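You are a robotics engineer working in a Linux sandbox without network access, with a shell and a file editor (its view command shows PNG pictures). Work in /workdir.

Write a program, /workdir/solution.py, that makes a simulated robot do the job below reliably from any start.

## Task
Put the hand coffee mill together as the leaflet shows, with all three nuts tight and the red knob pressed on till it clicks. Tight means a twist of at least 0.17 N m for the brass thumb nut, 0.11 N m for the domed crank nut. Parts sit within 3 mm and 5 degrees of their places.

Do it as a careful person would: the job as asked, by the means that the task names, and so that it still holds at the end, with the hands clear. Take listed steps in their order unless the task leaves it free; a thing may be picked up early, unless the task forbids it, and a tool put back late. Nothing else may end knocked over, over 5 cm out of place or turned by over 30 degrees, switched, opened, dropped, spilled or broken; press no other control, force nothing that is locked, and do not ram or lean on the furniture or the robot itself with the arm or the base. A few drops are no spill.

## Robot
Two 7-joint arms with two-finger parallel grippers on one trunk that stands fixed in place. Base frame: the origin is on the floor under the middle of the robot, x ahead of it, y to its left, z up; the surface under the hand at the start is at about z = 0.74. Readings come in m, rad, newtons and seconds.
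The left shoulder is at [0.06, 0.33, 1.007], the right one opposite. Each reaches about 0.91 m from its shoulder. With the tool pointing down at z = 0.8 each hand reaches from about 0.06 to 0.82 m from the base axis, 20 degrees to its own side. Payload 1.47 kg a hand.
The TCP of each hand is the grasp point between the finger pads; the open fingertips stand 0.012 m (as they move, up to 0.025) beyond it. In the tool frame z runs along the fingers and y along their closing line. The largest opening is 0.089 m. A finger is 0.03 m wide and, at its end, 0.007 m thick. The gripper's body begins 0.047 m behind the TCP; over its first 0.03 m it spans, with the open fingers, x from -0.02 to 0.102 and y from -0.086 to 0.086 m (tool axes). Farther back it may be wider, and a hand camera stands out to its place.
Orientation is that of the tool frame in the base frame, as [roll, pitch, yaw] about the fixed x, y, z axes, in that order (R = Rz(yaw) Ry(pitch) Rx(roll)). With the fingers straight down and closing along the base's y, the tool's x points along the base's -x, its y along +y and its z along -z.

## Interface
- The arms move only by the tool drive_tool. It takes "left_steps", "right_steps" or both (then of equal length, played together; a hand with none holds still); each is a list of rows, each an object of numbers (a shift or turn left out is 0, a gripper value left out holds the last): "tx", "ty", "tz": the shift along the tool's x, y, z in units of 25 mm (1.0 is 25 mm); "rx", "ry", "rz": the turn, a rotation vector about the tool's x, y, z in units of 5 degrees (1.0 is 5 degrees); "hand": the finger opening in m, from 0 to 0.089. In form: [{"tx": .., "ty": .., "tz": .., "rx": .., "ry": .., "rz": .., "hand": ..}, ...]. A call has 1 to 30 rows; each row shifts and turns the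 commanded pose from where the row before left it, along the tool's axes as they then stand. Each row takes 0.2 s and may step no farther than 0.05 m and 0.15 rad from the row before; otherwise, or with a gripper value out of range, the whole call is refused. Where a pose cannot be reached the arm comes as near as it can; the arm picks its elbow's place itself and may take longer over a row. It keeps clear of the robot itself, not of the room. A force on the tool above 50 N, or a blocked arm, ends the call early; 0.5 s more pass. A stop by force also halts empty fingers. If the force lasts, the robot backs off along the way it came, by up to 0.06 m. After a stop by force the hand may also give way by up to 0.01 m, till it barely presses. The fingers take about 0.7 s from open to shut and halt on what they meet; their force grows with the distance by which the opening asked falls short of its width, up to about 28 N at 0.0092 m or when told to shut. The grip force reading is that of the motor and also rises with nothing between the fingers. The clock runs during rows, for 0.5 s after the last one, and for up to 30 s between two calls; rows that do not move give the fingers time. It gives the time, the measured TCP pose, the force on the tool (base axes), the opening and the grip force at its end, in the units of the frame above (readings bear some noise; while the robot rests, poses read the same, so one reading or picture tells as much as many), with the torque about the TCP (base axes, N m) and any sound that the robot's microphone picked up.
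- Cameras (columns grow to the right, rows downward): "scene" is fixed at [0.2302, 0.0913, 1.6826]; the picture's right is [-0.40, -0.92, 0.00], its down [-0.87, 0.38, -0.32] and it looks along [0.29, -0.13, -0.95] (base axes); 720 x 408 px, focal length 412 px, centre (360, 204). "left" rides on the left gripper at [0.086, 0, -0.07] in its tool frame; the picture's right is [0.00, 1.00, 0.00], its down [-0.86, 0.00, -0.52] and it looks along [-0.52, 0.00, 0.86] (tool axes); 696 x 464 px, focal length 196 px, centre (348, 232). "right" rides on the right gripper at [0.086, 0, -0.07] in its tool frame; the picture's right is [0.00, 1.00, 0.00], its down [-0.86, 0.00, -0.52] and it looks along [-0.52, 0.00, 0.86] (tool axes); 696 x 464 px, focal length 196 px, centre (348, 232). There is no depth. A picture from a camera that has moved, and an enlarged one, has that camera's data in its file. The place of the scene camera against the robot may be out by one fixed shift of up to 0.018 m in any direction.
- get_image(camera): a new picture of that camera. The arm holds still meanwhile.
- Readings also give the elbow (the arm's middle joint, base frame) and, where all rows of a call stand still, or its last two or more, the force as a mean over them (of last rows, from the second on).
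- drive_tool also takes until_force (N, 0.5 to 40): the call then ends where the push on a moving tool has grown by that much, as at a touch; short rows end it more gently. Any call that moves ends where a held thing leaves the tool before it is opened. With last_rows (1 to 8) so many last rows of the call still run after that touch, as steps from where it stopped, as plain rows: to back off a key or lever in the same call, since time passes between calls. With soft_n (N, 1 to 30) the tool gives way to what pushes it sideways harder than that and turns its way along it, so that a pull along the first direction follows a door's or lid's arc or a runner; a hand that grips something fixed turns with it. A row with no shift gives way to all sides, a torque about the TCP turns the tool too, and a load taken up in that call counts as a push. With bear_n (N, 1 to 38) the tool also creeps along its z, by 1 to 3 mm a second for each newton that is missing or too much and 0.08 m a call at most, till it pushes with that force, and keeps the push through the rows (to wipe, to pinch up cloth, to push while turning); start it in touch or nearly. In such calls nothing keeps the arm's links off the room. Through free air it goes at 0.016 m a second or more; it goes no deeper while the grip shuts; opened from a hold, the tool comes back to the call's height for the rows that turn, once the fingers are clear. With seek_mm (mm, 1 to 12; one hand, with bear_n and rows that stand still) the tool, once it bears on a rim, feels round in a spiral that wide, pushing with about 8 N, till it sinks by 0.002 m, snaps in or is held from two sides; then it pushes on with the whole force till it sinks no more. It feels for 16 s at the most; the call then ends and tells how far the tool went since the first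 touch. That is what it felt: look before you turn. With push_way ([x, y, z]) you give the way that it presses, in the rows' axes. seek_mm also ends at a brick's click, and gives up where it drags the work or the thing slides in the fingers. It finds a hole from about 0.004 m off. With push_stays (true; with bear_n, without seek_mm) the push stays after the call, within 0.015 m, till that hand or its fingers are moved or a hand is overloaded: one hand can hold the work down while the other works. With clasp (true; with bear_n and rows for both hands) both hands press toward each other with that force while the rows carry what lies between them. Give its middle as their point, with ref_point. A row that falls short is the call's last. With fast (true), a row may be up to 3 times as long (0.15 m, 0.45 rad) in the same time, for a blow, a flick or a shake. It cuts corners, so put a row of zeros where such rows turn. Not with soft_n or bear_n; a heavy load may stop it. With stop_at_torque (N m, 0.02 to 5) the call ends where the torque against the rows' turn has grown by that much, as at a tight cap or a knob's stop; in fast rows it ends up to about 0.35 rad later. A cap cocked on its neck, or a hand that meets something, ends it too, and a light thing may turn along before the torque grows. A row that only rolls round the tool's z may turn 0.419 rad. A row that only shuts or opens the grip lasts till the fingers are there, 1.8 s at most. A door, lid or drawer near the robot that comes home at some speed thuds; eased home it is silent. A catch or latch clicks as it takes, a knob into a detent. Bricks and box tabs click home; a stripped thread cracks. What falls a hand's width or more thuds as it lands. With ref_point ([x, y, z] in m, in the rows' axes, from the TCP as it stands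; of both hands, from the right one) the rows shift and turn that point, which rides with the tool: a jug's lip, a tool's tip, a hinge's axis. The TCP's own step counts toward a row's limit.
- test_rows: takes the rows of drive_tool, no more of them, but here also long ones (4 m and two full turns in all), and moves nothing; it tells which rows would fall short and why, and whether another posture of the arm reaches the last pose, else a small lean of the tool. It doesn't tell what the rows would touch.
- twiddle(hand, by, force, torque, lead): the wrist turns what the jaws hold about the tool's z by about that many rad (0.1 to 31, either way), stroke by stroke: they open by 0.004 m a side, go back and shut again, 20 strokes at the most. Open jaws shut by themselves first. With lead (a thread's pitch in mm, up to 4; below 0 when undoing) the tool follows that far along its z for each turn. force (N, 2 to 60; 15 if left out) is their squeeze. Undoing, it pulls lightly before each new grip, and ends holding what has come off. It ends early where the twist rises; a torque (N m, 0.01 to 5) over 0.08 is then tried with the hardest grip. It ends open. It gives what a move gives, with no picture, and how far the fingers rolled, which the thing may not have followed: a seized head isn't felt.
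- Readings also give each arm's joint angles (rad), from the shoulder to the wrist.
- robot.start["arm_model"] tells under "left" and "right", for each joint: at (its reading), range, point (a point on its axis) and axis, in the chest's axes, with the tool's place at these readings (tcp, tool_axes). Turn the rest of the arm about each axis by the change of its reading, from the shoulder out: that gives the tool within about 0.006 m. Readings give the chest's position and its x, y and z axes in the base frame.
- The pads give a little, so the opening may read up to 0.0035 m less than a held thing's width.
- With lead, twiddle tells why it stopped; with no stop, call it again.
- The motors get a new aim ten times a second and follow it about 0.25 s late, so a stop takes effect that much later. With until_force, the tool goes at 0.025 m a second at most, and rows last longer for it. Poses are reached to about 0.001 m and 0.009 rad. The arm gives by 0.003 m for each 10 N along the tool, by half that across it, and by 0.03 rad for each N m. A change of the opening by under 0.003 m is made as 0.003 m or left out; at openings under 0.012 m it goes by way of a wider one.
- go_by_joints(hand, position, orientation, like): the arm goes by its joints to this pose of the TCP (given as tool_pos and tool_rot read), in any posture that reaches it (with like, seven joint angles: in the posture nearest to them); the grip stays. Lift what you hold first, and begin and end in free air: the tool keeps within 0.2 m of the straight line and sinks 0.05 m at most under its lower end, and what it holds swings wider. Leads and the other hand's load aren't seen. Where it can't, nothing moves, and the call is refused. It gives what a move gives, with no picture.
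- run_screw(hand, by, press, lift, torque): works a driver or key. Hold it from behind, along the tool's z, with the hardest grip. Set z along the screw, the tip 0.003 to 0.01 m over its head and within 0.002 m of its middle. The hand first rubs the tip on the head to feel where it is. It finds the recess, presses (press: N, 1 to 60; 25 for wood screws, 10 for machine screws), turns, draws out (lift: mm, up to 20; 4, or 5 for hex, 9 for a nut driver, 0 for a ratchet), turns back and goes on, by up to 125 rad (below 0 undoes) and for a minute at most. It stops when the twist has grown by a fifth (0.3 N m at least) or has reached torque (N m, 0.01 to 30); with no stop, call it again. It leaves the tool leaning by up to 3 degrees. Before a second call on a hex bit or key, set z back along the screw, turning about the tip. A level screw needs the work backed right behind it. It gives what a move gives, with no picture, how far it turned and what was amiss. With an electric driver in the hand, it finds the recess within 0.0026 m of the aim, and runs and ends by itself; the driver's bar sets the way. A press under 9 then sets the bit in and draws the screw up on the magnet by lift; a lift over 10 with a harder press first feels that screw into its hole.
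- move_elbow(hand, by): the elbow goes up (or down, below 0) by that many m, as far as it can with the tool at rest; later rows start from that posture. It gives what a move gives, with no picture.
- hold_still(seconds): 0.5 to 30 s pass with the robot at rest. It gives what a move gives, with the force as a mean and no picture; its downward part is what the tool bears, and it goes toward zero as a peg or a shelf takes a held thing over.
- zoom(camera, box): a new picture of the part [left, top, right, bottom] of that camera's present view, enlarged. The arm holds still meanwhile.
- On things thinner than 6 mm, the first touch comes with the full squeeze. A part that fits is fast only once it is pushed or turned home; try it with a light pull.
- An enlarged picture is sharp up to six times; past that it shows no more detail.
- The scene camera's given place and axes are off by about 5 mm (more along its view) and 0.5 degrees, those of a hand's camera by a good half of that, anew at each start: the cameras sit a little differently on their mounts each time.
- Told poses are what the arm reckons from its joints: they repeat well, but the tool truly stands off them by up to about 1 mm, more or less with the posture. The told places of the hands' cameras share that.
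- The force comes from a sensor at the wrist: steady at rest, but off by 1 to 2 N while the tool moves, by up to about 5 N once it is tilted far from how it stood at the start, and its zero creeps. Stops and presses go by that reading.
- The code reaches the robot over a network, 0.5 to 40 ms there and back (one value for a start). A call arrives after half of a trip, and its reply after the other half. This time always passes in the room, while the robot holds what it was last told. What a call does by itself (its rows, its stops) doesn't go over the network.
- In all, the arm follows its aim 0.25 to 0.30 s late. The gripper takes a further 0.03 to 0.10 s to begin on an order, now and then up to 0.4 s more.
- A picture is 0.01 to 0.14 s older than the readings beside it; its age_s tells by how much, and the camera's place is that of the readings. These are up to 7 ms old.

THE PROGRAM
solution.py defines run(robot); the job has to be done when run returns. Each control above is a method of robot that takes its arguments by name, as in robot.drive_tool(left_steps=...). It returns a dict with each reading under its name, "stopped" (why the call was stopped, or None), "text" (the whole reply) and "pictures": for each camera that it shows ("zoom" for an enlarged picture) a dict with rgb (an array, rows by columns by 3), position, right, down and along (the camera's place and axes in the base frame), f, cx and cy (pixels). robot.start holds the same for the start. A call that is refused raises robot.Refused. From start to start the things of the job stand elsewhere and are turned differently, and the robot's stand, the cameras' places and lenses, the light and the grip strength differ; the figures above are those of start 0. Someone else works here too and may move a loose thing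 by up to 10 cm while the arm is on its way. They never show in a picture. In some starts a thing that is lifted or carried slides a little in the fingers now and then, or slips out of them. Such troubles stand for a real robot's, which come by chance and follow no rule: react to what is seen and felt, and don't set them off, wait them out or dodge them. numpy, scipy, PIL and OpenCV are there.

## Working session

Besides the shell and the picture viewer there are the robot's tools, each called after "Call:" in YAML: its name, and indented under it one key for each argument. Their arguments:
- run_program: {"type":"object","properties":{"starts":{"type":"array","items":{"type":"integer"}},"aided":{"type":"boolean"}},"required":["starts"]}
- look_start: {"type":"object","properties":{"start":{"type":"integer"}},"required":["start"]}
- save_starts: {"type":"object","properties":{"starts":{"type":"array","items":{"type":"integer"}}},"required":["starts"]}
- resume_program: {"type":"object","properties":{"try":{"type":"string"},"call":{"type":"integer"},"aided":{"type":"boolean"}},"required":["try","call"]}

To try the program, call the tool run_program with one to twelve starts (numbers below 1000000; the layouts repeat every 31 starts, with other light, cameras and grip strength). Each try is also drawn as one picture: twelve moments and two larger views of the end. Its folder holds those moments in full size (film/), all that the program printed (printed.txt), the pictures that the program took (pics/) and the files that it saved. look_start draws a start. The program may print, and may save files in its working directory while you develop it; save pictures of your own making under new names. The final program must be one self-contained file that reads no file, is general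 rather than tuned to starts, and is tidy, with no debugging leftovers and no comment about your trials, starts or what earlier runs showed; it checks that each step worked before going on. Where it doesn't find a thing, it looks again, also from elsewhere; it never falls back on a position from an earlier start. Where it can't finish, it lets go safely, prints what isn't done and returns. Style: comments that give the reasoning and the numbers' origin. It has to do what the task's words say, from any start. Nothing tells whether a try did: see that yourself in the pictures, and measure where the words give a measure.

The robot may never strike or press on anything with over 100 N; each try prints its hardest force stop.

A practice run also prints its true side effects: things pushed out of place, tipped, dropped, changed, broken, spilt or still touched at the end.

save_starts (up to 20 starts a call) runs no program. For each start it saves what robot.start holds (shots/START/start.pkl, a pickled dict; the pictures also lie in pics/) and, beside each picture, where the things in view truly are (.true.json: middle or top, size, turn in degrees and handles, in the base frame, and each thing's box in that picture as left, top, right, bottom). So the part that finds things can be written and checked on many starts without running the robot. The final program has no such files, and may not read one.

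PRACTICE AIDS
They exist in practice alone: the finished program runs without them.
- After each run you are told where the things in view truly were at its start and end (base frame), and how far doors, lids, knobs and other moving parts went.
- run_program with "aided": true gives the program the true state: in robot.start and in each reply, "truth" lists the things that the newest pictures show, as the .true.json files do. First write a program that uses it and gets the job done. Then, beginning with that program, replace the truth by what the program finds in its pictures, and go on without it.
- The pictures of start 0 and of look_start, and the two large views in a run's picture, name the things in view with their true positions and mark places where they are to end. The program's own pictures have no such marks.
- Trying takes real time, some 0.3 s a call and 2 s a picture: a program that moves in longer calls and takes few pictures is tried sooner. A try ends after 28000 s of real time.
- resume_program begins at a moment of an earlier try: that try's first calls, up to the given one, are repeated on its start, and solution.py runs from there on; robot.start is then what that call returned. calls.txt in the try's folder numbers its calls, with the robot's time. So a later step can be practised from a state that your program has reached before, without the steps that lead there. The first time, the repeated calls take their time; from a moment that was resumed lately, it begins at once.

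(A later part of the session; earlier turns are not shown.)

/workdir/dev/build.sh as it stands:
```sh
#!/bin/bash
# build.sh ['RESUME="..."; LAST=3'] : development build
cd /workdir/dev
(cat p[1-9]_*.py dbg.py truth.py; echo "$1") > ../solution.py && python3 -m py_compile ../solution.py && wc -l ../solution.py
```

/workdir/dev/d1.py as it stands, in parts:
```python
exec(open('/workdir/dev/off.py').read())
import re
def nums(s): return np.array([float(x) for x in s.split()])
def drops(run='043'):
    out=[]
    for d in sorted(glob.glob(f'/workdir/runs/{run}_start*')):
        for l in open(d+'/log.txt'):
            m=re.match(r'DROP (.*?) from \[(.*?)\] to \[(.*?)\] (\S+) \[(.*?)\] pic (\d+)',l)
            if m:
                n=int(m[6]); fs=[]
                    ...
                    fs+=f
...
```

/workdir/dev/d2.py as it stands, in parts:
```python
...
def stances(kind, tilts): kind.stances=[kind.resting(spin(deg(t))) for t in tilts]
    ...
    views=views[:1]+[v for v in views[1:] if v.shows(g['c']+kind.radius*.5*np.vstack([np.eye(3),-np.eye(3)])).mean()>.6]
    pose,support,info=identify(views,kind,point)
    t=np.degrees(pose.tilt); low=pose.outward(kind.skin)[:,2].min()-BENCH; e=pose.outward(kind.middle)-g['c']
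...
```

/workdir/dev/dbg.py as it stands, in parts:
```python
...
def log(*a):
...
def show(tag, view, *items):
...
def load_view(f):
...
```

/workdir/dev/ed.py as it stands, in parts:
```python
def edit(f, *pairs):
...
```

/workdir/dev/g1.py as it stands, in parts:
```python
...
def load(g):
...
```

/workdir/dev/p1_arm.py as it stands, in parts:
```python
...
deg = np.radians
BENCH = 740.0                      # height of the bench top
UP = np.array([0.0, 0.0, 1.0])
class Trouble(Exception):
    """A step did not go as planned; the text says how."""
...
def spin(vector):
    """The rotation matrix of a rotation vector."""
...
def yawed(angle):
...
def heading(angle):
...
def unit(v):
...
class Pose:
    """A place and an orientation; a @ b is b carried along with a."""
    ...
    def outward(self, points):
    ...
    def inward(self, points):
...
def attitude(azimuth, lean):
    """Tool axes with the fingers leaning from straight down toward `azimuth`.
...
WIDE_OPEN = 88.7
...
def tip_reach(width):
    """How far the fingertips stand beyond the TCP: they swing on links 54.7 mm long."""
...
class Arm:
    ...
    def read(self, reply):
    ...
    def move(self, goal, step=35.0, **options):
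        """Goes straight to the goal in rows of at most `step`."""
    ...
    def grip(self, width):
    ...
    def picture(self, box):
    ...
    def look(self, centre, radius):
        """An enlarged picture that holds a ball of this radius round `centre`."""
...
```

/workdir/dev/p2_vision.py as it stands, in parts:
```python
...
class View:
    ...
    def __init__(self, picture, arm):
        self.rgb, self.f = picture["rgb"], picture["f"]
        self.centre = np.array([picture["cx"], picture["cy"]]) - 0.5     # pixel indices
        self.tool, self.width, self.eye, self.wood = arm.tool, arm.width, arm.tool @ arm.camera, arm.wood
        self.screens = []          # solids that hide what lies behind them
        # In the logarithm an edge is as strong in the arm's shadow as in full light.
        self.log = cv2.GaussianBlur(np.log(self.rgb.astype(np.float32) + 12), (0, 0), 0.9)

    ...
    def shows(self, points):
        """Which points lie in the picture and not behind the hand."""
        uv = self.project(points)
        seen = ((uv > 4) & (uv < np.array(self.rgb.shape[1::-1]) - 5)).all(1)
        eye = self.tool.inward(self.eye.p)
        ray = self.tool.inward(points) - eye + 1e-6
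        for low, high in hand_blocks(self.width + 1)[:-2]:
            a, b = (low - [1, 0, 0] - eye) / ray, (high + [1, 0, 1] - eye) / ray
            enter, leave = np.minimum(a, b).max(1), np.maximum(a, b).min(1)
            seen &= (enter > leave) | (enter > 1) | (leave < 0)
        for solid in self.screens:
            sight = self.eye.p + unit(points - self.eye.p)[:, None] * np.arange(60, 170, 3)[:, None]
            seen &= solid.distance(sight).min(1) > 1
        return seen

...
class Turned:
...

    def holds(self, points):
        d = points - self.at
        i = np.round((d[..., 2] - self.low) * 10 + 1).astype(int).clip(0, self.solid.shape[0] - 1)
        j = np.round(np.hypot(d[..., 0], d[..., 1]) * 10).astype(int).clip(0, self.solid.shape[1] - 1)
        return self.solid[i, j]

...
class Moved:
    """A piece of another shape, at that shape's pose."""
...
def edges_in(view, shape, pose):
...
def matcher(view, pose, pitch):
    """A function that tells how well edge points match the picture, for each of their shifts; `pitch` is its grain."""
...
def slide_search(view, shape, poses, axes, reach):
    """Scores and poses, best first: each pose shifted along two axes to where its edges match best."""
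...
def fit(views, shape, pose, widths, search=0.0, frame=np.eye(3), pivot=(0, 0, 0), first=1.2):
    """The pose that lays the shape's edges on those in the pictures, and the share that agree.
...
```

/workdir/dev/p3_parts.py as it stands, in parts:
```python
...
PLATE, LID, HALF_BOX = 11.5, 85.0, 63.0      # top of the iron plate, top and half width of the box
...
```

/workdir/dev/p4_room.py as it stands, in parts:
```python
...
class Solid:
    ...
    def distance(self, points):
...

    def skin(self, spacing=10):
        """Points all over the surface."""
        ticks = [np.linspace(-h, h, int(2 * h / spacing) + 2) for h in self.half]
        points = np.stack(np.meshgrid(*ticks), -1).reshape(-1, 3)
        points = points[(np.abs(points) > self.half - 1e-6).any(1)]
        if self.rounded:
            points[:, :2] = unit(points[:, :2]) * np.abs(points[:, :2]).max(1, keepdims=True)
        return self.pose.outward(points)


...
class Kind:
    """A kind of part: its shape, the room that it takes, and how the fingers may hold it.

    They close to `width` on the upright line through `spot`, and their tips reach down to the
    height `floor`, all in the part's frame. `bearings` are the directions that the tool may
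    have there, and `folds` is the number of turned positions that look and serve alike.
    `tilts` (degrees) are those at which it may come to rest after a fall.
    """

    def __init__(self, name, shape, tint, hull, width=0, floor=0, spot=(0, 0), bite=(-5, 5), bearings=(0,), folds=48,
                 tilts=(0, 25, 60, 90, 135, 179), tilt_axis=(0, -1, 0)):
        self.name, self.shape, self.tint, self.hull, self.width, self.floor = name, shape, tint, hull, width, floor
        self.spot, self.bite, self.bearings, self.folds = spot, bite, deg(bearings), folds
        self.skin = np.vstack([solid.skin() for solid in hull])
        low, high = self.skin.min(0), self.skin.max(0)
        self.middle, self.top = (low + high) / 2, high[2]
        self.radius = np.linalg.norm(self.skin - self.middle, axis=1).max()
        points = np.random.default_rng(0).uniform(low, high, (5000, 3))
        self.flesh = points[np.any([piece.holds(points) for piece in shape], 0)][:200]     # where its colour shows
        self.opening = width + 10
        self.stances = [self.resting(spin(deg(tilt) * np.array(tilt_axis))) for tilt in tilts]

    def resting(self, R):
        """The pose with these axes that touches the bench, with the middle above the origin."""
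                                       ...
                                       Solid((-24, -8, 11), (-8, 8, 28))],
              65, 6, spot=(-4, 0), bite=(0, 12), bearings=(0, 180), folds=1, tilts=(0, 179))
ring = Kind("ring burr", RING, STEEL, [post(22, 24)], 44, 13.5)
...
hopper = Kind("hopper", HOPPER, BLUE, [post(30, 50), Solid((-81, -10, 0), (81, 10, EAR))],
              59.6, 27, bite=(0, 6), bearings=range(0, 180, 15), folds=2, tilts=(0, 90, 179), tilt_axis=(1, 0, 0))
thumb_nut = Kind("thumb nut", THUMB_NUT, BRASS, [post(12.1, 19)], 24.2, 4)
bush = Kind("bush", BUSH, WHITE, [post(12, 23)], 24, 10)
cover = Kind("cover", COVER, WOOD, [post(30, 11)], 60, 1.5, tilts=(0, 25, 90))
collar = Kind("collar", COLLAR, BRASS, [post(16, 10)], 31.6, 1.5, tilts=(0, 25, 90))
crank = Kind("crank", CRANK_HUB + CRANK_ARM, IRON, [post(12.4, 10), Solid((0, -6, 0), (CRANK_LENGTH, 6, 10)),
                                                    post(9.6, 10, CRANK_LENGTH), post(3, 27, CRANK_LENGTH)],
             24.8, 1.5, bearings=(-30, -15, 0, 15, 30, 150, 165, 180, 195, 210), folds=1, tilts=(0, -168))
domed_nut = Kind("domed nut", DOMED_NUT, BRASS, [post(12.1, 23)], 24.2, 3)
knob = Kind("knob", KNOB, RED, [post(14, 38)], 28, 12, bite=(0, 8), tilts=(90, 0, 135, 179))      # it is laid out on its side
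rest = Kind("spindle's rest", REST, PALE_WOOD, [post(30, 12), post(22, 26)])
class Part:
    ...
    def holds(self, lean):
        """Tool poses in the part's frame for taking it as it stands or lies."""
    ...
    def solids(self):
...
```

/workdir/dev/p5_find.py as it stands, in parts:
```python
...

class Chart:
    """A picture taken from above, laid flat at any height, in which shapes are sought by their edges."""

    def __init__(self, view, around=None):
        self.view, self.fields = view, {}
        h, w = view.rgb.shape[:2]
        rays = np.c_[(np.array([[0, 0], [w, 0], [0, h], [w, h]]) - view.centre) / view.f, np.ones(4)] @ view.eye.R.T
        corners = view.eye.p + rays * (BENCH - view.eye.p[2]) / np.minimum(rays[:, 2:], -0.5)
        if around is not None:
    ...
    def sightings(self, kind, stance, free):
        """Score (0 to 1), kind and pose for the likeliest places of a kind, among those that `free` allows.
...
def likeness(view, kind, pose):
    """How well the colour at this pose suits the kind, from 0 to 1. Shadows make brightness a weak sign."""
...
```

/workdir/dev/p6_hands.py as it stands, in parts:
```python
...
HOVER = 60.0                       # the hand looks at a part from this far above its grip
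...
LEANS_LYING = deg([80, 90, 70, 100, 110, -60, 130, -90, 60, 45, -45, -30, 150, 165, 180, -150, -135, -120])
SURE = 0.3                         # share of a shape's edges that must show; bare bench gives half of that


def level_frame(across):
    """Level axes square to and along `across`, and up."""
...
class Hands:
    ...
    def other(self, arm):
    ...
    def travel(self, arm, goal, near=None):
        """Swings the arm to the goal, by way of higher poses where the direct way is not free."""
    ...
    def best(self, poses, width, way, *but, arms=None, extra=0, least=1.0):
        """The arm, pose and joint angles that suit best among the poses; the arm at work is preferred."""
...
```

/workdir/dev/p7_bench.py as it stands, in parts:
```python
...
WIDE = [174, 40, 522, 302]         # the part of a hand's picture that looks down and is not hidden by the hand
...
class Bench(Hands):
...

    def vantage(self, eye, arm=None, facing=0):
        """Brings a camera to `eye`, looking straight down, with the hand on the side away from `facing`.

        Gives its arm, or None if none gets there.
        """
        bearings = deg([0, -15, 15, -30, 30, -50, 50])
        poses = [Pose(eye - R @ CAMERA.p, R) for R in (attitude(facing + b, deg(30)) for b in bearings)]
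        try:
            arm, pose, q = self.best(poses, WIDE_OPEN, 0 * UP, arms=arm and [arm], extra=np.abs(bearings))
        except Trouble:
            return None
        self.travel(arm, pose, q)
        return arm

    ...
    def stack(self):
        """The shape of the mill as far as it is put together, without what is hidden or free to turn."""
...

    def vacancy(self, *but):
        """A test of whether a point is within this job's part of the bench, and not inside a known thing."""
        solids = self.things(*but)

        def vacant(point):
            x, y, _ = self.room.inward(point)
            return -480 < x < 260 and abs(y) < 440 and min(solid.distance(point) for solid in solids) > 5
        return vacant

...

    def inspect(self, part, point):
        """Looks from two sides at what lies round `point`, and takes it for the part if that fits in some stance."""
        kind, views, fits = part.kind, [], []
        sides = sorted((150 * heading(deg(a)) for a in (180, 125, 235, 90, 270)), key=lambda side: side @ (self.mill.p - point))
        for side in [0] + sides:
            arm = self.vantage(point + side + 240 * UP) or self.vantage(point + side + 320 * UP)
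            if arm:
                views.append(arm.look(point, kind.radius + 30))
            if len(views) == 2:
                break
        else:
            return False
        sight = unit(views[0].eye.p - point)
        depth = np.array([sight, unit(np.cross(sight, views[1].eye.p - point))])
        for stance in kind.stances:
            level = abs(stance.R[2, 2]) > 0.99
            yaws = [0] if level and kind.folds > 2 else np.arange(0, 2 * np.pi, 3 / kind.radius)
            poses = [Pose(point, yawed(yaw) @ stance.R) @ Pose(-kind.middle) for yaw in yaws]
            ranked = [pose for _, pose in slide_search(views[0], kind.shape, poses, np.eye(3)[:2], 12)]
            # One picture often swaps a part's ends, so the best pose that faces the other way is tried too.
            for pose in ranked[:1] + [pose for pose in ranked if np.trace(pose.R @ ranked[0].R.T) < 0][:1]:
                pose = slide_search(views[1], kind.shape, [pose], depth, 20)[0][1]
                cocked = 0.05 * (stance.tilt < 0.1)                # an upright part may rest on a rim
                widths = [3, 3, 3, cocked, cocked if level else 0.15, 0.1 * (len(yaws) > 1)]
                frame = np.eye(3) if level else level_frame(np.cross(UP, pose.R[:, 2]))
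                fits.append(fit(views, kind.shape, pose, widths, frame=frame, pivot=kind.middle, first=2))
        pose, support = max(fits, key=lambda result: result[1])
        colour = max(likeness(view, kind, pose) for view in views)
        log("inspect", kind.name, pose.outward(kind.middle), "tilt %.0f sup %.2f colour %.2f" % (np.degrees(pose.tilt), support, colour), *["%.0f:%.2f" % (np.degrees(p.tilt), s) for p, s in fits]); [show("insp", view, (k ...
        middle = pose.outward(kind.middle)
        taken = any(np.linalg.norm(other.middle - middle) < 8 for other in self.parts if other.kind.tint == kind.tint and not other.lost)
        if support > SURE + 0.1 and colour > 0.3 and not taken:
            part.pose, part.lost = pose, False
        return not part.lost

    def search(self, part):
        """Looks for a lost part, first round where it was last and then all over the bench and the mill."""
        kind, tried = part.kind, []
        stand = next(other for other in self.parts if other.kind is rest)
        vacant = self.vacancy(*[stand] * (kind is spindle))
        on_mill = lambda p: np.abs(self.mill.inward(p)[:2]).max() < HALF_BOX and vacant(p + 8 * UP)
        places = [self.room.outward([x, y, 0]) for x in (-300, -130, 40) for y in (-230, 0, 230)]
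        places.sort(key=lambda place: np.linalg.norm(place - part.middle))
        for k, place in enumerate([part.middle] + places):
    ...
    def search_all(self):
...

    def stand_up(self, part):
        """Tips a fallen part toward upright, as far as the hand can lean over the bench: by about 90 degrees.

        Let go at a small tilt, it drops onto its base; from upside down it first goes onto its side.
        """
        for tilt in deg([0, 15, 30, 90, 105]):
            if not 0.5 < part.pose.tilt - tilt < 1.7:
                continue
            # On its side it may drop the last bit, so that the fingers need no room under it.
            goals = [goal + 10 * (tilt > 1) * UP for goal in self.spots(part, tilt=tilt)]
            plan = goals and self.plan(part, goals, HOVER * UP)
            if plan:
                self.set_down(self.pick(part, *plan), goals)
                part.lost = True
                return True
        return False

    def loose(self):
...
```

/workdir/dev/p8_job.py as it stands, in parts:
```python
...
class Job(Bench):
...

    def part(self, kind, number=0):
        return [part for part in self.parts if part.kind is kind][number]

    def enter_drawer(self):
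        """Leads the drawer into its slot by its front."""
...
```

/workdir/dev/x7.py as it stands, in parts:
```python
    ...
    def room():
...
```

```bash
cd /workdir/dev; mkdir -p old/v045; cp p?_*.py old/v045/; cat > /tmp/e.py <<'EOF'
from ed import edit
edit('p2_vision.py',
 ("        self.screens = []          # solids that hide what lies behind them\n", "        self.screens = []          # solids or pieces that hide what lies behind them\n"),
 ("""        for solid in self.screens:
            sight = self.eye.p + unit(points - self.eye.p)[:, None] * np.arange(60, 170, 3)[:, None]
            seen &= solid.distance(sight).min(1) > 1
""", """        for screen in self.screens:
            seen &= ~screen.holds(points[:, None] + unit(self.eye.p - points)[:, None] * np.arange(1.5, 170, 3)[:, None]).any(1)
"""))
edit('p4_room.py',
 ('''    def skin(self, spacing=10):''', '''    def holds(self, points):
        return self.distance(points) < 1

    def skin(self, spacing=10):'''),
 ("""    `tilts` (degrees) are those at which it may come to rest after a fall.
""", """    It may come to rest tipped about its y by one of `tilts`, or about its x by one of `rolls` (degrees).
"""),
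 ("tilts=(0, 25, 60, 90, 135, 179), tilt_axis=(0, -1, 0)):", "tilts=(0, 25, 90, 155, 179.9), rolls=()):"),
 ("        self.stances = [self.resting(spin(deg(tilt) * np.array(tilt_axis))) for tilt in tilts]\n",
  "        self.stances = [self.resting(spin(deg(turn))) for turn in [(0, -tilt, 0) for tilt in tilts] + [(roll, 0, 0) for roll in rolls]]\n"),
 ("folds=1, tilts=(0, 179))", "folds=1, tilts=(0, 8, 179.9), rolls=(90, -90))"),
 ("folds=2, tilts=(0, 90, 179), tilt_axis=(1, 0, 0))", "folds=2, tilts=(0, 179.9), rolls=(90,))"),
 ("60, 1.5, tilts=(0, 25, 90))", "60, 1.5, tilts=(0, 25, 55, 90))"),
 ("31.6, 1.5, tilts=(0, 25, 90))", "31.6, 1.5, tilts=(0, 25, 55, 90))"),
 ("folds=1, tilts=(0, -168))", "folds=1, tilts=(0, -168),\n             rolls=(90, -90))"),
 ("tilts=(90, 0, 135, 179))", "tilts=(90, 0, 179.9))"))
open('p5_find.py','a').write('''

def identify(views, kind, point, guess):
    """The pose of a fallen part near `point`, from a picture from above and others from the sides, and its support.

    Each stance is laid on the first picture, slid along that line of sight to suit the others, and fitted
    to all. The pose wins that has the most agreeing edges beyond those that agree by chance.
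    """
    top, tries = views[0], [(fit(views, kind.shape, guess, [1, 1, 3, 0.03, 0.03, 0.1], pivot=kind.middle, first=2.5)[0], 0.04)]
    for stance in kind.stances:
        yaws = [0] if abs(stance.R[2, 2]) > 0.99 and kind.folds > 2 else np.arange(0, 2 * np.pi / min(kind.folds, 2) ** (stance.tilt < 0.1), 3 / kind.radius)
        height = stance.outward(kind.middle)[2]
        on_bench, starts = point[2] < height + 18, []
        poses = [Pose([*point[:2], height if on_bench else point[2]], yawed(yaw) @ stance.R) @ Pose(-kind.middle) for yaw in yaws]
        for _, pose in slide_search(top, kind.shape, poses, np.eye(3)[:2], 12)[:-1]:
            if len(starts) < 3 and all(np.trace(pose.R @ other.R.T) < 2.7 for other in starts):      # 30 degrees apart
                starts.append(pose)
        for pose in starts:
            if on_bench:           # lying flat on the bench is likelier than leaning on something
                tries.append((fit(views, kind.shape, pose, [3, 3, 0, 0, 0, 0.15], pivot=kind.middle, first=2.5)[0], 0.04))
            shifts = np.arange(-30, 30, 0.5)[:, None] * unit(top.eye.p - pose.outward(kind.middle))
            sides = [(view, *edges_in(view, kind.shape, pose)) for view in views[1:]]
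            pose += shifts[np.argmax(sum(len(p) * matcher(view, pose, 1.5)(p, t, shifts) for view, p, t in sides if len(p)))]
            for first in (0.9, 0.55):
                pose, _ = fit(views, kind.shape, pose, [3, 3, 3, 0.2, 0.2, 0.2], pivot=kind.middle, first=first * kind.radius ** 0.5)
            tries.append((pose, 0))
    results = []
    for pose, bonus in tries:      # the cameras disagree a little, so each picture gets its own small shift
        counts = np.array([len(edges_in(view, kind.shape, pose)[0]) for view in views])
        supports = np.array([fit([view], kind.shape, pose, [0.5, 0.5, 0.5, 0, 0, 0], first=0.8)[1] for view in views])
        results.append(((supports - SURE + bonus) @ counts, pose, supports @ counts / max(counts.sum(), 200)))
    log("identify", *["%.0f:%.0f/%.2f" % (np.degrees(p.tilt), w, s) for w, p, s in sorted(results, key=lambda r: -r[0])[:4]], "guess %.0f" % results[0][0])  # DEV
    _, pose, support = max(results, key=lambda result: result[0])
    if pose.tilt < 0.05:
        pose = Pose(pose.outward(kind.middle), yawed(pose.yaw)) @ Pose(-kind.middle)
    height = pose.outward(kind.skin)[:, 2].min() - BENCH
    return pose - height * (height < 4) * UP, support
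''')
edit('p6_hands.py', ("SURE = 0.3                         # share of a shape's edges that must show; bare bench gives half of that\n", ""))
edit('p5_find.py', ("class Chart:", "SURE = 0.3                         # share of a shape's edges that must show; bare bench gives half of that\n\n\nclass Chart:"))
edit('p7_bench.py',
 (('    def inspect(self, part, point):', '    def search(self, part):'), '''    def inspect(self, part, point):
        """Looks at what lies round `point` from above and from two sides, and takes it for the part if that fits."""
        kind, views = part.kind, []
        near = [solid for other in self.loose() if np.linalg.norm(other.middle - point) < 130 for solid in other.solids()]
        near += [Moved(piece, self.mill) for piece in self.stack() if np.linalg.norm((self.mill.p - point)[:2]) < 170]
        # The sides away from the mill come first. The hand turns toward the point, or a finger would hide it.
        sides = sorted(deg([0, 55, -55, 100, -100]), key=lambda facing: heading(facing) @ (point - self.mill.p))
        for offset, facing in [(0, 0)] + [(150, facing) for facing in sides]:
            eye = point - offset * heading(facing) + (200 + kind.radius) * UP
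            arm = self.vantage(eye, facing=facing / 2) or self.vantage(eye + 80 * UP, facing=facing / 2)
            if arm:
                views.append(arm.look(point, kind.radius + 30))
                views[-1].screens = near
            if len(views) == 3:
                break
        if len(views) < 2:
            return False
        pose, support = identify(views, kind, point, part.pose)
        middle, colour = pose.outward(kind.middle), max(likeness(view, kind, pose) for view in views)
        log("inspect", kind.name, middle, "tilt %.0f sup %.2f colour %.2f" % (np.degrees(pose.tilt), support, colour)); [show("insp", view, (kind.shape, pose)) for view in views]  # DEV
        taken = any(np.linalg.norm(other.middle - middle) < 8 for other in self.parts if other.kind.tint == kind.tint and not other.lost)
        if support > SURE + 0.1 and colour > 0.3 and not taken:
            part.pose, part.lost = pose, False
        return not part.lost

'''))
EOF
PYTHONPATH=/workdir/dev python3 /tmp/e.py; cat ed.py; grep -n "def search" p7_bench.py
cat > d3.py <<'EOF'
exec(open('/workdir/dev/d1.py').read().split("if __name__")[0])
D=drops()
for i in range(int(sys.argv[1]),len(D),2):
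    g=D[i]; kind=g['kind']; t0=time.time(); view=load_view(g['wide'])[0]
    st=pickle.load(open(sorted(glob.glob(f"/workdir/runs/043_start{g['start']}/state_*.pkl"),key=len)[-1],'rb')); M=Pose(*st['mill'])
    S=[]; bench,mill=Chart(view),Chart(view,M.p)
    box=lambda p: np.abs(M.inward(p)[:2]).max()<HALF_BOX
    for stance in kind.stances:
        if not 0.1 < abs(stance.R[2, 2]) < 0.995:
            S+=bench.sightings(kind,stance,lambda p: not box(p))
            for h in (LID,140,170) if np.linalg.norm((view.eye.p-M.p)[:2])<200 else ():
                S+=mill.sightings(kind,stance+h*UP,box)
    S.sort(key=lambda s:-s[0]); pts=[]
    for s,_,p in S:
        m=p.outward(kind.middle)
        if all(np.linalg.norm(m-o)>12 for _,o in pts): pts.append((s,m))
    k=[j for j,(s,m) in enumerate(pts) if np.linalg.norm(m-g['c'])<20]
    print(i,kind.name[:6],'rank',k[:1],*['%.2f'%s for s,_ in pts[:4]], k and (pts[k[0]][1]-g['c']).round(),'moved %.0f'%np.linalg.norm((g['c']-g['frm'])[:2]),f'{time.time()-t0:.0f}s',flush=True)
EOF
(python3 d3.py 0 > /tmp/a.txt 2>&1 & python3 d3.py 1 > /tmp/b.txt 2>&1; wait); cat /tmp/a.txt /tmp/b.txt | sort -n | sed -E 's/ +/ /g; s/\[ /[/; s/\.\]/]/; s/\. / /g' | paste - - 
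```

```text
def edit(f, *pairs):
    f='/workdir/dev/'+f; s=open(f).read()
    for a,b in pairs:
        if isinstance(a,tuple):
            assert s.count(a[0])==1,(f,a,s.count(a[0])); i=s.index(a[0]); j=s.index(a[1],i) if a[1] else len(s); s=s[:i]+b+s[j:]
        else:
            assert s.count(a)==1,(f,a,s.count(a)); s=s.replace(a,b)
    open(f,'w').write(s)
166:    def search(self, part):
202:    def search_all(self):
0 drawer rank [3] 0.64 0.61 0.61 0.60 [-0 -5 -14] moved 34 19s	1 drawer rank [0] 0.72 0.54 0.54 0.48 [-0 0 0] moved 43 21s
2 drawer rank [0] 0.66 0.53 0.42 0.38 [1 -0 -0] moved 7 5s	3 drawer rank [0] 0.77 0.58 0.55 0.51 [0 0 -0] moved 12 20s
4 drawer rank [0] 0.57 0.52 0.48 0.47 [2 -0 2] moved 35 24s	5 drawer rank [0] 0.67 0.59 0.55 0.54 [1 1 -0] moved 10 24s
6 drawer rank [0] 0.58 0.58 0.49 0.49 [1 -1 -12] moved 16 21s	7 drawer rank [0] 0.65 0.57 0.55 0.53 [1 1 -0] moved 5 18s
8 ring b rank [0] 0.72 0.33 0.28 0.26 [1 1 -0] moved 27 3s	9 ring b rank [0] 0.62 0.44 0.42 0.38 [0 -1 -0] moved 22 3s
10 ring b rank [0] 0.57 0.48 0.45 0.39 [1 -1 -0] moved 65 7s	11 ring b rank [1] 0.63 0.39 0.33 0.32 [2 -4 -6] moved 26 6s
12 ring b rank [0] 0.67 0.61 0.44 0.39 [1 1 -0] moved 47 7s	13 ring b rank [11] 0.51 0.49 0.48 0.44 [-2 -0 -3] moved 22 7s
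14 ring b rank [0] 0.74 0.41 0.38 0.29 [0 1 -0] moved 2 3s	15 spindl rank [] 0.38 0.34 0.33 0.29 [] moved 14 5s
16 spindl rank [0] 0.39 0.34 0.34 0.30 [3 -0 -12] moved 1 2s	17 spindl rank [1] 0.37 0.36 0.33 0.33 [-1 2 -12] moved 1 2s
18 spindl rank [] 0.33 0.33 0.32 0.26 [] moved 15 6s	19 spindl rank [0] 0.47 0.45 0.30 0.30 [3 -1 -12] moved 2 2s
20 spindl rank [] 0.41 0.36 0.35 0.33 [] moved 89 5s	21 spindl rank [0] 0.45 0.36 0.31 0.30 [2 -0 2] moved 94 5s
22 spindl rank [0] 0.35 0.35 0.33 0.33 [-0 -1 -12] moved 2 2s	23 hopper rank [0] 0.46 0.28 0.19 [1 -0 0] moved 5 5s
24 hopper rank [] [] moved 166 4s	25 hopper rank [0] 0.44 0.21 0.19 0.15 [0 0 0] moved 19 6s
26 hopper rank [0] 0.38 0.22 0.21 [1 -1 -0] moved 8 5s	27 hopper rank [0] 0.42 0.15 0.13 0.08 [2 0 0] moved 14 5s
28 hopper rank [] 0.18 [] moved 102 5s	29 hopper rank [0] 0.70 0.21 0.20 0.17 [1 -0 -0] moved 49 3s
30 bush rank [0] 0.64 0.29 0.27 0.24 [1 0 -1] moved 12 6s	31 bush rank [0] 0.65 0.46 0.46 0.31 [0 1 1] moved 82 4s
32 bush rank [0] 0.78 0.48 0.45 0.36 [1 -0 1] moved 43 5s	33 bush rank [0] 0.61 0.36 0.35 0.34 [0 -0 -1] moved 81 5s
34 bush rank [0] 0.71 0.45 0.41 0.33 [1 -0 0] moved 11 5s	35 cover rank [0] 0.88 0.41 0.34 0.34 [0 1 0] moved 12 5s
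36 cover rank [0] 0.77 0.44 0.36 0.34 [2 2 1] moved 12 6s	37 cover rank [0] 0.72 0.53 0.45 0.40 [2 0 0] moved 117 6s
38 cover rank [0] 0.90 0.44 0.36 0.34 [1 0 0] moved 8 6s	39 cover rank [0] 0.73 0.37 0.34 0.33 [2 -0 0] moved 9 6s
40 cover rank [] 0.42 0.39 0.36 0.35 [] moved 37 6s	41 cover rank [0] 0.83 0.45 0.42 0.41 [1 -0 0] moved 14 6s
42 cover rank [0] 0.59 0.56 0.24 0.21 [1 -0 1] moved 3 5s	43 collar rank [0] 0.80 0.35 0.33 0.28 [0 -1 0] moved 19 1s
44 collar rank [0] 0.81 0.54 0.43 0.31 [1 2 -4] moved 22 3s	45 collar rank [0] 0.63 0.45 0.36 0.34 [2 0 -0] moved 2 2s
46 collar rank [0] 0.60 0.38 0.37 0.16 [1 -0 -0] moved 19 2s	47 collar rank [0] 0.57 0.39 0.36 0.33 [1 -0 -0] moved 1 1s
48 collar rank [0] 0.73 0.41 0.39 [1 1 -0] moved 14 3s	49 collar rank [0] 0.66 0.29 [0 -0 0] moved 74 3s
50 collar rank [1] 0.40 0.38 0.22 0.18 [1 1 -0] moved 63 3s	51 crank rank [0] 0.52 0.42 0.35 0.34 [2 -1 1] moved 158 12s
52 crank rank [0] 0.56 0.40 0.40 0.39 [2 -0 1] moved 28 12s	53 crank rank [] 0.35 0.31 0.28 0.25 [] moved 175 11s
54 crank rank [0] 0.55 0.45 0.45 0.43 [3 1 -9] moved 103 12s	55 crank rank [0] 0.49 0.45 0.40 0.38 [1 0 0] moved 16 11s
56 crank rank [0] 0.63 0.57 0.56 0.56 [1 -0 1] moved 37 7s	57 thumb rank [0] 0.62 0.48 [1 -1 0] moved 1 2s
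58 thumb rank [2] 0.58 0.56 0.51 0.29 [-3 -1 -4] moved 58 2s	59 thumb rank [1] 0.46 0.29 [7 3 2] moved 67 3s
60 thumb rank [1] 0.63 0.54 0.49 0.45 [2 2 -1] moved 77 1s	61 thumb rank [] 0.75 [] moved 134 3s
62 domed rank [2] 0.57 0.49 0.41 0.37 [2 1 -1] moved 68 1s	63 domed rank [0] 0.64 [2 0 0] moved 13 2s
64 domed rank [] 0.45 0.32 0.21 [] moved 143 3s	65 domed rank [0] 0.51 [-0 1 -1] moved 41 2s
66 domed rank [0] 0.58 0.16 [1 -1 0] moved 158 2s	67 domed rank [0] 0.75 0.54 0.38 0.31 [2 -1 0] moved 17 3s
68 knob rank [0] 0.63 0.43 [2 1 -1] moved 52 1s	69 knob rank [0] 0.50 0.23 [1 -1 -1] moved 128 3s
70 knob rank [0] 0.33 0.30 0.22 0.10 [4 -2 -7] moved 198 2s	71 knob rank [0] 0.58 0.36 [2 0 -1] moved 1 2s
72 knob rank [0] 0.48 0.31 [2 1 0] moved 12 2s	
```

```bash
cd /workdir/dev; cat > /tmp/e.py <<'EOF'
from ed import edit
edit('p5_find.py', ("np.eye(3)[:2], 12)[:-1]:", "np.eye(3)[:2], 16)[:-1]:"),
 ("        yaws = [0] if abs(stance.R[2, 2]) > 0.99 and kind.folds > 2 else np.arange(0, 2 * np.pi / min(kind.folds, 2) ** (stance.tilt < 0.1), 3 / kind.radius)\n",
  "        yaws = np.arange(0, 2 * np.pi / (kind.folds if abs(stance.R[2, 2]) > 0.999 else 1), max(3 / kind.radius, 0.06))\n"))
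edit('p7_bench.py',
 (('    def search(self, part):', '    def search_all(self):'), '''    def scan(self, part, place):
        """Scores and middles, best first, of what looks like the part in a wide picture above `place`."""
        kind, eye = part.kind, np.array([min(place[0], self.room.p[0] + 40), place[1], BENCH + 330])
        arm = self.vantage(eye) or self.vantage(eye + [-40, 0, 70])
        if arm is None:
            return []
        arm.grip(WIDE_OPEN)
        view, found = arm.picture(WIDE), []
        show("search", view)  # DEV
        bench, mill = Chart(view), Chart(view, self.mill.p)
        vacant = self.vacancy(*[self.part(rest)] * (kind is spindle))
        for stance in kind.stances:
            if not 0.1 < abs(stance.R[2, 2]) < 0.995:              # stances in between look enough like these
                found += bench.sightings(kind, stance, lambda p: vacant(p + 8 * UP))
                for height in (LID, 140, 170) if np.linalg.norm((eye - self.mill.p)[:2]) < 200 else ():
                    found += mill.sightings(kind, stance + height * UP, lambda p: self.over_mill(p) and vacant(p + 8 * UP))
        if kind is spindle:
            found += [(score, kind, pose + 12 * UP) for score, _, pose in bench.sightings(rest, rest.stances[0], vacant)]
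        return sorted(((score, pose.outward(kind.middle)) for score, _, pose in found), key=lambda entry: -entry[0])

    def leads(self, part):
        """Points where a lost part may be: round where it was last, then all over the bench, the faint ones last."""
        last, faint = part.middle, []
        if self.over_mill(last):
            yield last
        places = [self.room.outward([x, y, 0]) for x in (-300, -130, 40) for y in (-230, 0, 230)]
        for place in [last] + sorted(places, key=lambda place: np.linalg.norm(place - last)):
            found = self.scan(part, place)[:8]
            log("search", part.kind.name, *["%.2f %s" % (s, p.round()) for s, p in found[:4]])  # DEV
            yield from (point for k, (score, point) in enumerate(found[:4]) if score > (0.48 if k or faint else 0.3))
            if place is last:
                yield np.r_[last[:2], BENCH + part.kind.middle[2]]
            faint += found
        yield from (point for _, point in sorted(faint, key=lambda entry: -entry[0])[:16])

    def search(self, part):
        tried = []
        for point in self.leads(part):
            if all(np.linalg.norm(point - other) > 12 for other in tried):
                tried.append(point)
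                if self.inspect(part, point):
                    if part.kind is spindle and abs(part.pose.p[2] - BENCH - 12) < 6 and not part.lying:
                        self.part(rest).pose, self.part(rest).lost = part.pose - 12 * UP, False
                    return
        raise Trouble(f"the {part.kind.name} is not to be seen")

'''),
 ('''    def vacancy(self, *but):''', '''    def over_mill(self, point):
        return np.abs(self.mill.inward(point)[:2]).max() < HALF_BOX + 20

    def vacancy(self, *but):'''),
 ('''    def stand_up(self, part):''', '''    def topple(self, part):
        """Tips a flat part that stands on edge onto its underside, by a push at its top with the shut fingers."""
        skin, way = part.pose.outward(part.kind.skin), unit(-part.pose.R[:, 2] * [1, 1, 0])
        top, depth = skin[skin[:, 2] > skin[:, 2].max() - 1].mean(0), part.kind.top * (part.kind is drawer) / 2
        start = top - (24 + depth) * way + (tip_reach(0) - 6) * UP
        poses = [Pose(start, attitude(np.arctan2(way[1], way[0]) + turn, 0)) for turn in deg([0, 90, 180, 270])]
        arm, pose, q = self.best(poses, 0, HOVER * UP)
        self.travel(arm, pose + HOVER * UP, q)
        arm.grip(0)
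        part.lost = True
        arm.move(pose, step=5, until_force=4)
        arm.move(arm.aim + (20 + (top[2] - BENCH) / 2) * way, step=3, until_force=4)
        arm.move(arm.aim + HOVER * UP - 5 * way, step=10)

    def stand_up(self, part):'''),
 ('''        for tilt in deg([0, 15, 30, 90, 105]):
''', '''        if part.kind in (drawer, crank, cover, collar) and abs(part.pose.R[2, 2]) < 0.3:
            self.topple(part)
            return True
        for tilt in deg([0, 15, 30, 90, 105]):
'''),
 ('''    def vantage(self''', '''    def part(self, kind, number=0):
        return [part for part in self.parts if part.kind is kind][number]

    def vantage(self'''))
edit('p8_job.py', ('''    def part(self, kind, number=0):
        return [part for part in self.parts if part.kind is kind][number]

''', ''))
EOF
PYTHONPATH=/workdir/dev python3 /tmp/e.py; sed -i "s/^for k in (ring,thumb.*//; s/^for k in (cover.*//; s/^stances(.*//; s/^exec(open('.workdir.dev.ident.py').read())/log=lambda *a:INFO.append(' '.join(a[1:])); INFO=[]/; s/pose,support,info=identify(views,kind,point)/pose,support=identify(views,kind,point,Pose(point+50*UP)); info=INFO[-1]/" d2.py; (python3 d2.py 0 0 7 11 15 20 23 28 34 44 58 62 72 40 > /tmp/a.txt 2>&1 & python3 d2.py 1 6 14 21 25 42 46 53 54 64 65 69 36 > /tmp/b.txt 2>&1; wait); cat /tmp/a.txt /tmp/b.txt | sort -n | sed -E 's/ +/ /g; s/\[ /[/; s/\.\]/]/; s/\. / /g'; ./build.sh
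```

```text
0 drawer 3 tilt 17 low 0.0 sup 0.88 col 0.96 [1 0 -1] 17:548/0.88 8:214/0.49 164:212/0.74 6:131/0.44 guess -36 31s
6 drawer 3 tilt 16 low 0.0 sup 0.87 col 0.92 [0 -1 0] 16:504/0.87 16:504/0.87 168:112/0.56 165:99/0.50 guess -61 33s
7 drawer 3 tilt 0 low 0.0 sup 0.81 col 0.93 [0 1 0] 1:475/0.81 0:375/0.66 3:275/0.61 3:268/0.60 guess 4 32s
11 ring b 2 tilt 18 low 0.0 sup 0.66 col 0.85 [1 0 0] 18:163/0.66 18:158/0.65 18:152/0.64 162:104/0.48 guess -31 10s
14 ring b 2 tilt 0 low 0.0 sup 0.68 col 0.87 [1 0 0] 1:180/0.68 0:88/0.45 180:63/0.40 15:56/0.42 guess -2 9s
15 spindl 3 tilt 0 low 0.0 sup 0.61 col 1.00 [1 -0 0] 0:239/0.61 0:202/0.60 1:-24/0.21 97:-52/0.25 guess -24 5s
20 spindl 2 tilt 92 low 0.0 sup 0.52 col 0.89 [1 -1 2] 92:158/0.52 95:89/0.39 0:25/0.34 95:23/0.29 guess 25 5s
21 spindl 3 tilt 93 low 0.0 sup 0.47 col 0.98 [0 -0 2] 93:157/0.47 95:46/0.31 95:-13/0.24 97:-19/0.28 guess -41 7s
23 hopper 2 tilt 0 low 0.0 sup 0.81 col 0.97 [1 -1 0] 0:429/0.81 0:382/0.79 0:321/0.65 0:315/0.65 guess -36 19s
25 hopper 3 tilt 0 low 84.5 sup 0.84 col 0.94 [1 0 -0] 1:704/0.84 1:544/0.73 1:517/0.71 179:93/0.35 guess -105 20s
28 hopper 2 tilt 90 low 0.0 sup 0.58 col 0.96 [0 -1 -0] 90:334/0.58 91:262/0.54 90:111/0.37 90:-15/0.24 guess -64 19s
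34 bush 3 tilt 180 low 0.0 sup 0.46 col 0.98 [2 -0 1] 180:116/0.46 180:84/0.45 8:45/0.41 4:40/0.40 guess -27 10s
36 cover 3 tilt 0 low 0.0 sup 0.69 col 0.89 [1 2 0] 0:263/0.69 1:256/0.72 2:253/0.71 2:248/0.71 guess -48 11s
40 cover 3 BAD tilt 55 low 0.0 sup 0.42 col 0.84 [1 -2 -2] 55:88/0.42 55:40/0.37 90:33/0.30 25:27/0.31 guess -4 10s
42 cover 3 tilt 0 low 0.0 sup 0.84 col 1.00 [1 -0 0] 0:333/0.84 1:332/0.84 0:331/0.84 0:315/0.81 guess -94 12s
44 collar 2 tilt 0 low 0.0 sup 0.57 col 0.97 [1 1 -4] 1:81/0.57 1:77/0.56 1:77/0.56 0:73/0.50 guess 2 6s
46 collar 3 tilt 3 low 0.0 sup 0.51 col 0.95 [1 -0 1] 3:94/0.51 4:92/0.50 0:88/0.45 13:25/0.35 guess -65 8s
53 crank 3 tilt 90 low 0.0 sup 0.66 col 0.97 [2 1 -0] 90:336/0.66 90:269/0.54 92:182/0.51 90:173/0.48 guess -83 24s
54 crank 3 tilt 10 low 0.0 sup 0.66 col 0.99 [2 -0 0] 10:292/0.66 0:102/0.38 0:100/0.38 6:58/0.37 guess -46 21s
58 thumb 3 tilt 155 low 0.0 sup 0.46 col 0.92 [2 -0 -1] 155:121/0.46 144:110/0.48 144:110/0.48 155:102/0.43 guess -21 10s
62 domed 3 tilt 84 low 0.0 sup 0.60 col 0.93 [2 1 1] 84:157/0.60 96:102/0.49 90:87/0.43 156:78/0.44 guess -55 9s
64 domed 3 tilt 177 low 0.0 sup 0.67 col 0.91 [1 0 1] 177:185/0.67 180:160/0.60 0:106/0.53 161:94/0.47 guess -25 10s
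65 domed 2 tilt 87 low 0.0 sup 0.57 col 0.99 [1 0 0] 87:96/0.57 2:76/0.56 90:74/0.48 25:67/0.50 guess 76 7s
69 knob 3 tilt 90 low 0.0 sup 0.65 col 0.98 [1 -1 -1] 90:238/0.65 178:-21/0.27 3:-23/0.26 180:-28/0.21 guess -40 4s
72 knob 2 tilt 76 low 0.0 sup 0.66 col 0.97 [2 -1 4] 76:158/0.66 90:41/0.36 178:37/0.39 7:25/0.37 guess -48 3s
2065 ../solution.py
```

```bash
cd /workdir/dev; cat > /tmp/e.py <<'EOF'
from ed import edit
edit('p5_find.py', ("""    top, tries = views[0], [(fit(views, kind.shape, guess, [1, 1, 3, 0.03, 0.03, 0.1], pivot=kind.middle, first=2.5)[0], 0.04)]
""", """    top, tries = views[0], []
    if np.linalg.norm(guess.outward(kind.middle) - point) < 12:
        tries.append((fit(views, kind.shape, guess, [1, 1, 3, 0.03, 0.03, 0.1], pivot=kind.middle, first=2.5)[0], 0.04))
"""), (', "guess %.0f" % results[0][0])', ')'))
EOF
PYTHONPATH=/workdir/dev python3 /tmp/e.py; ./build.sh
```

```text
2067 ../solution.py
```

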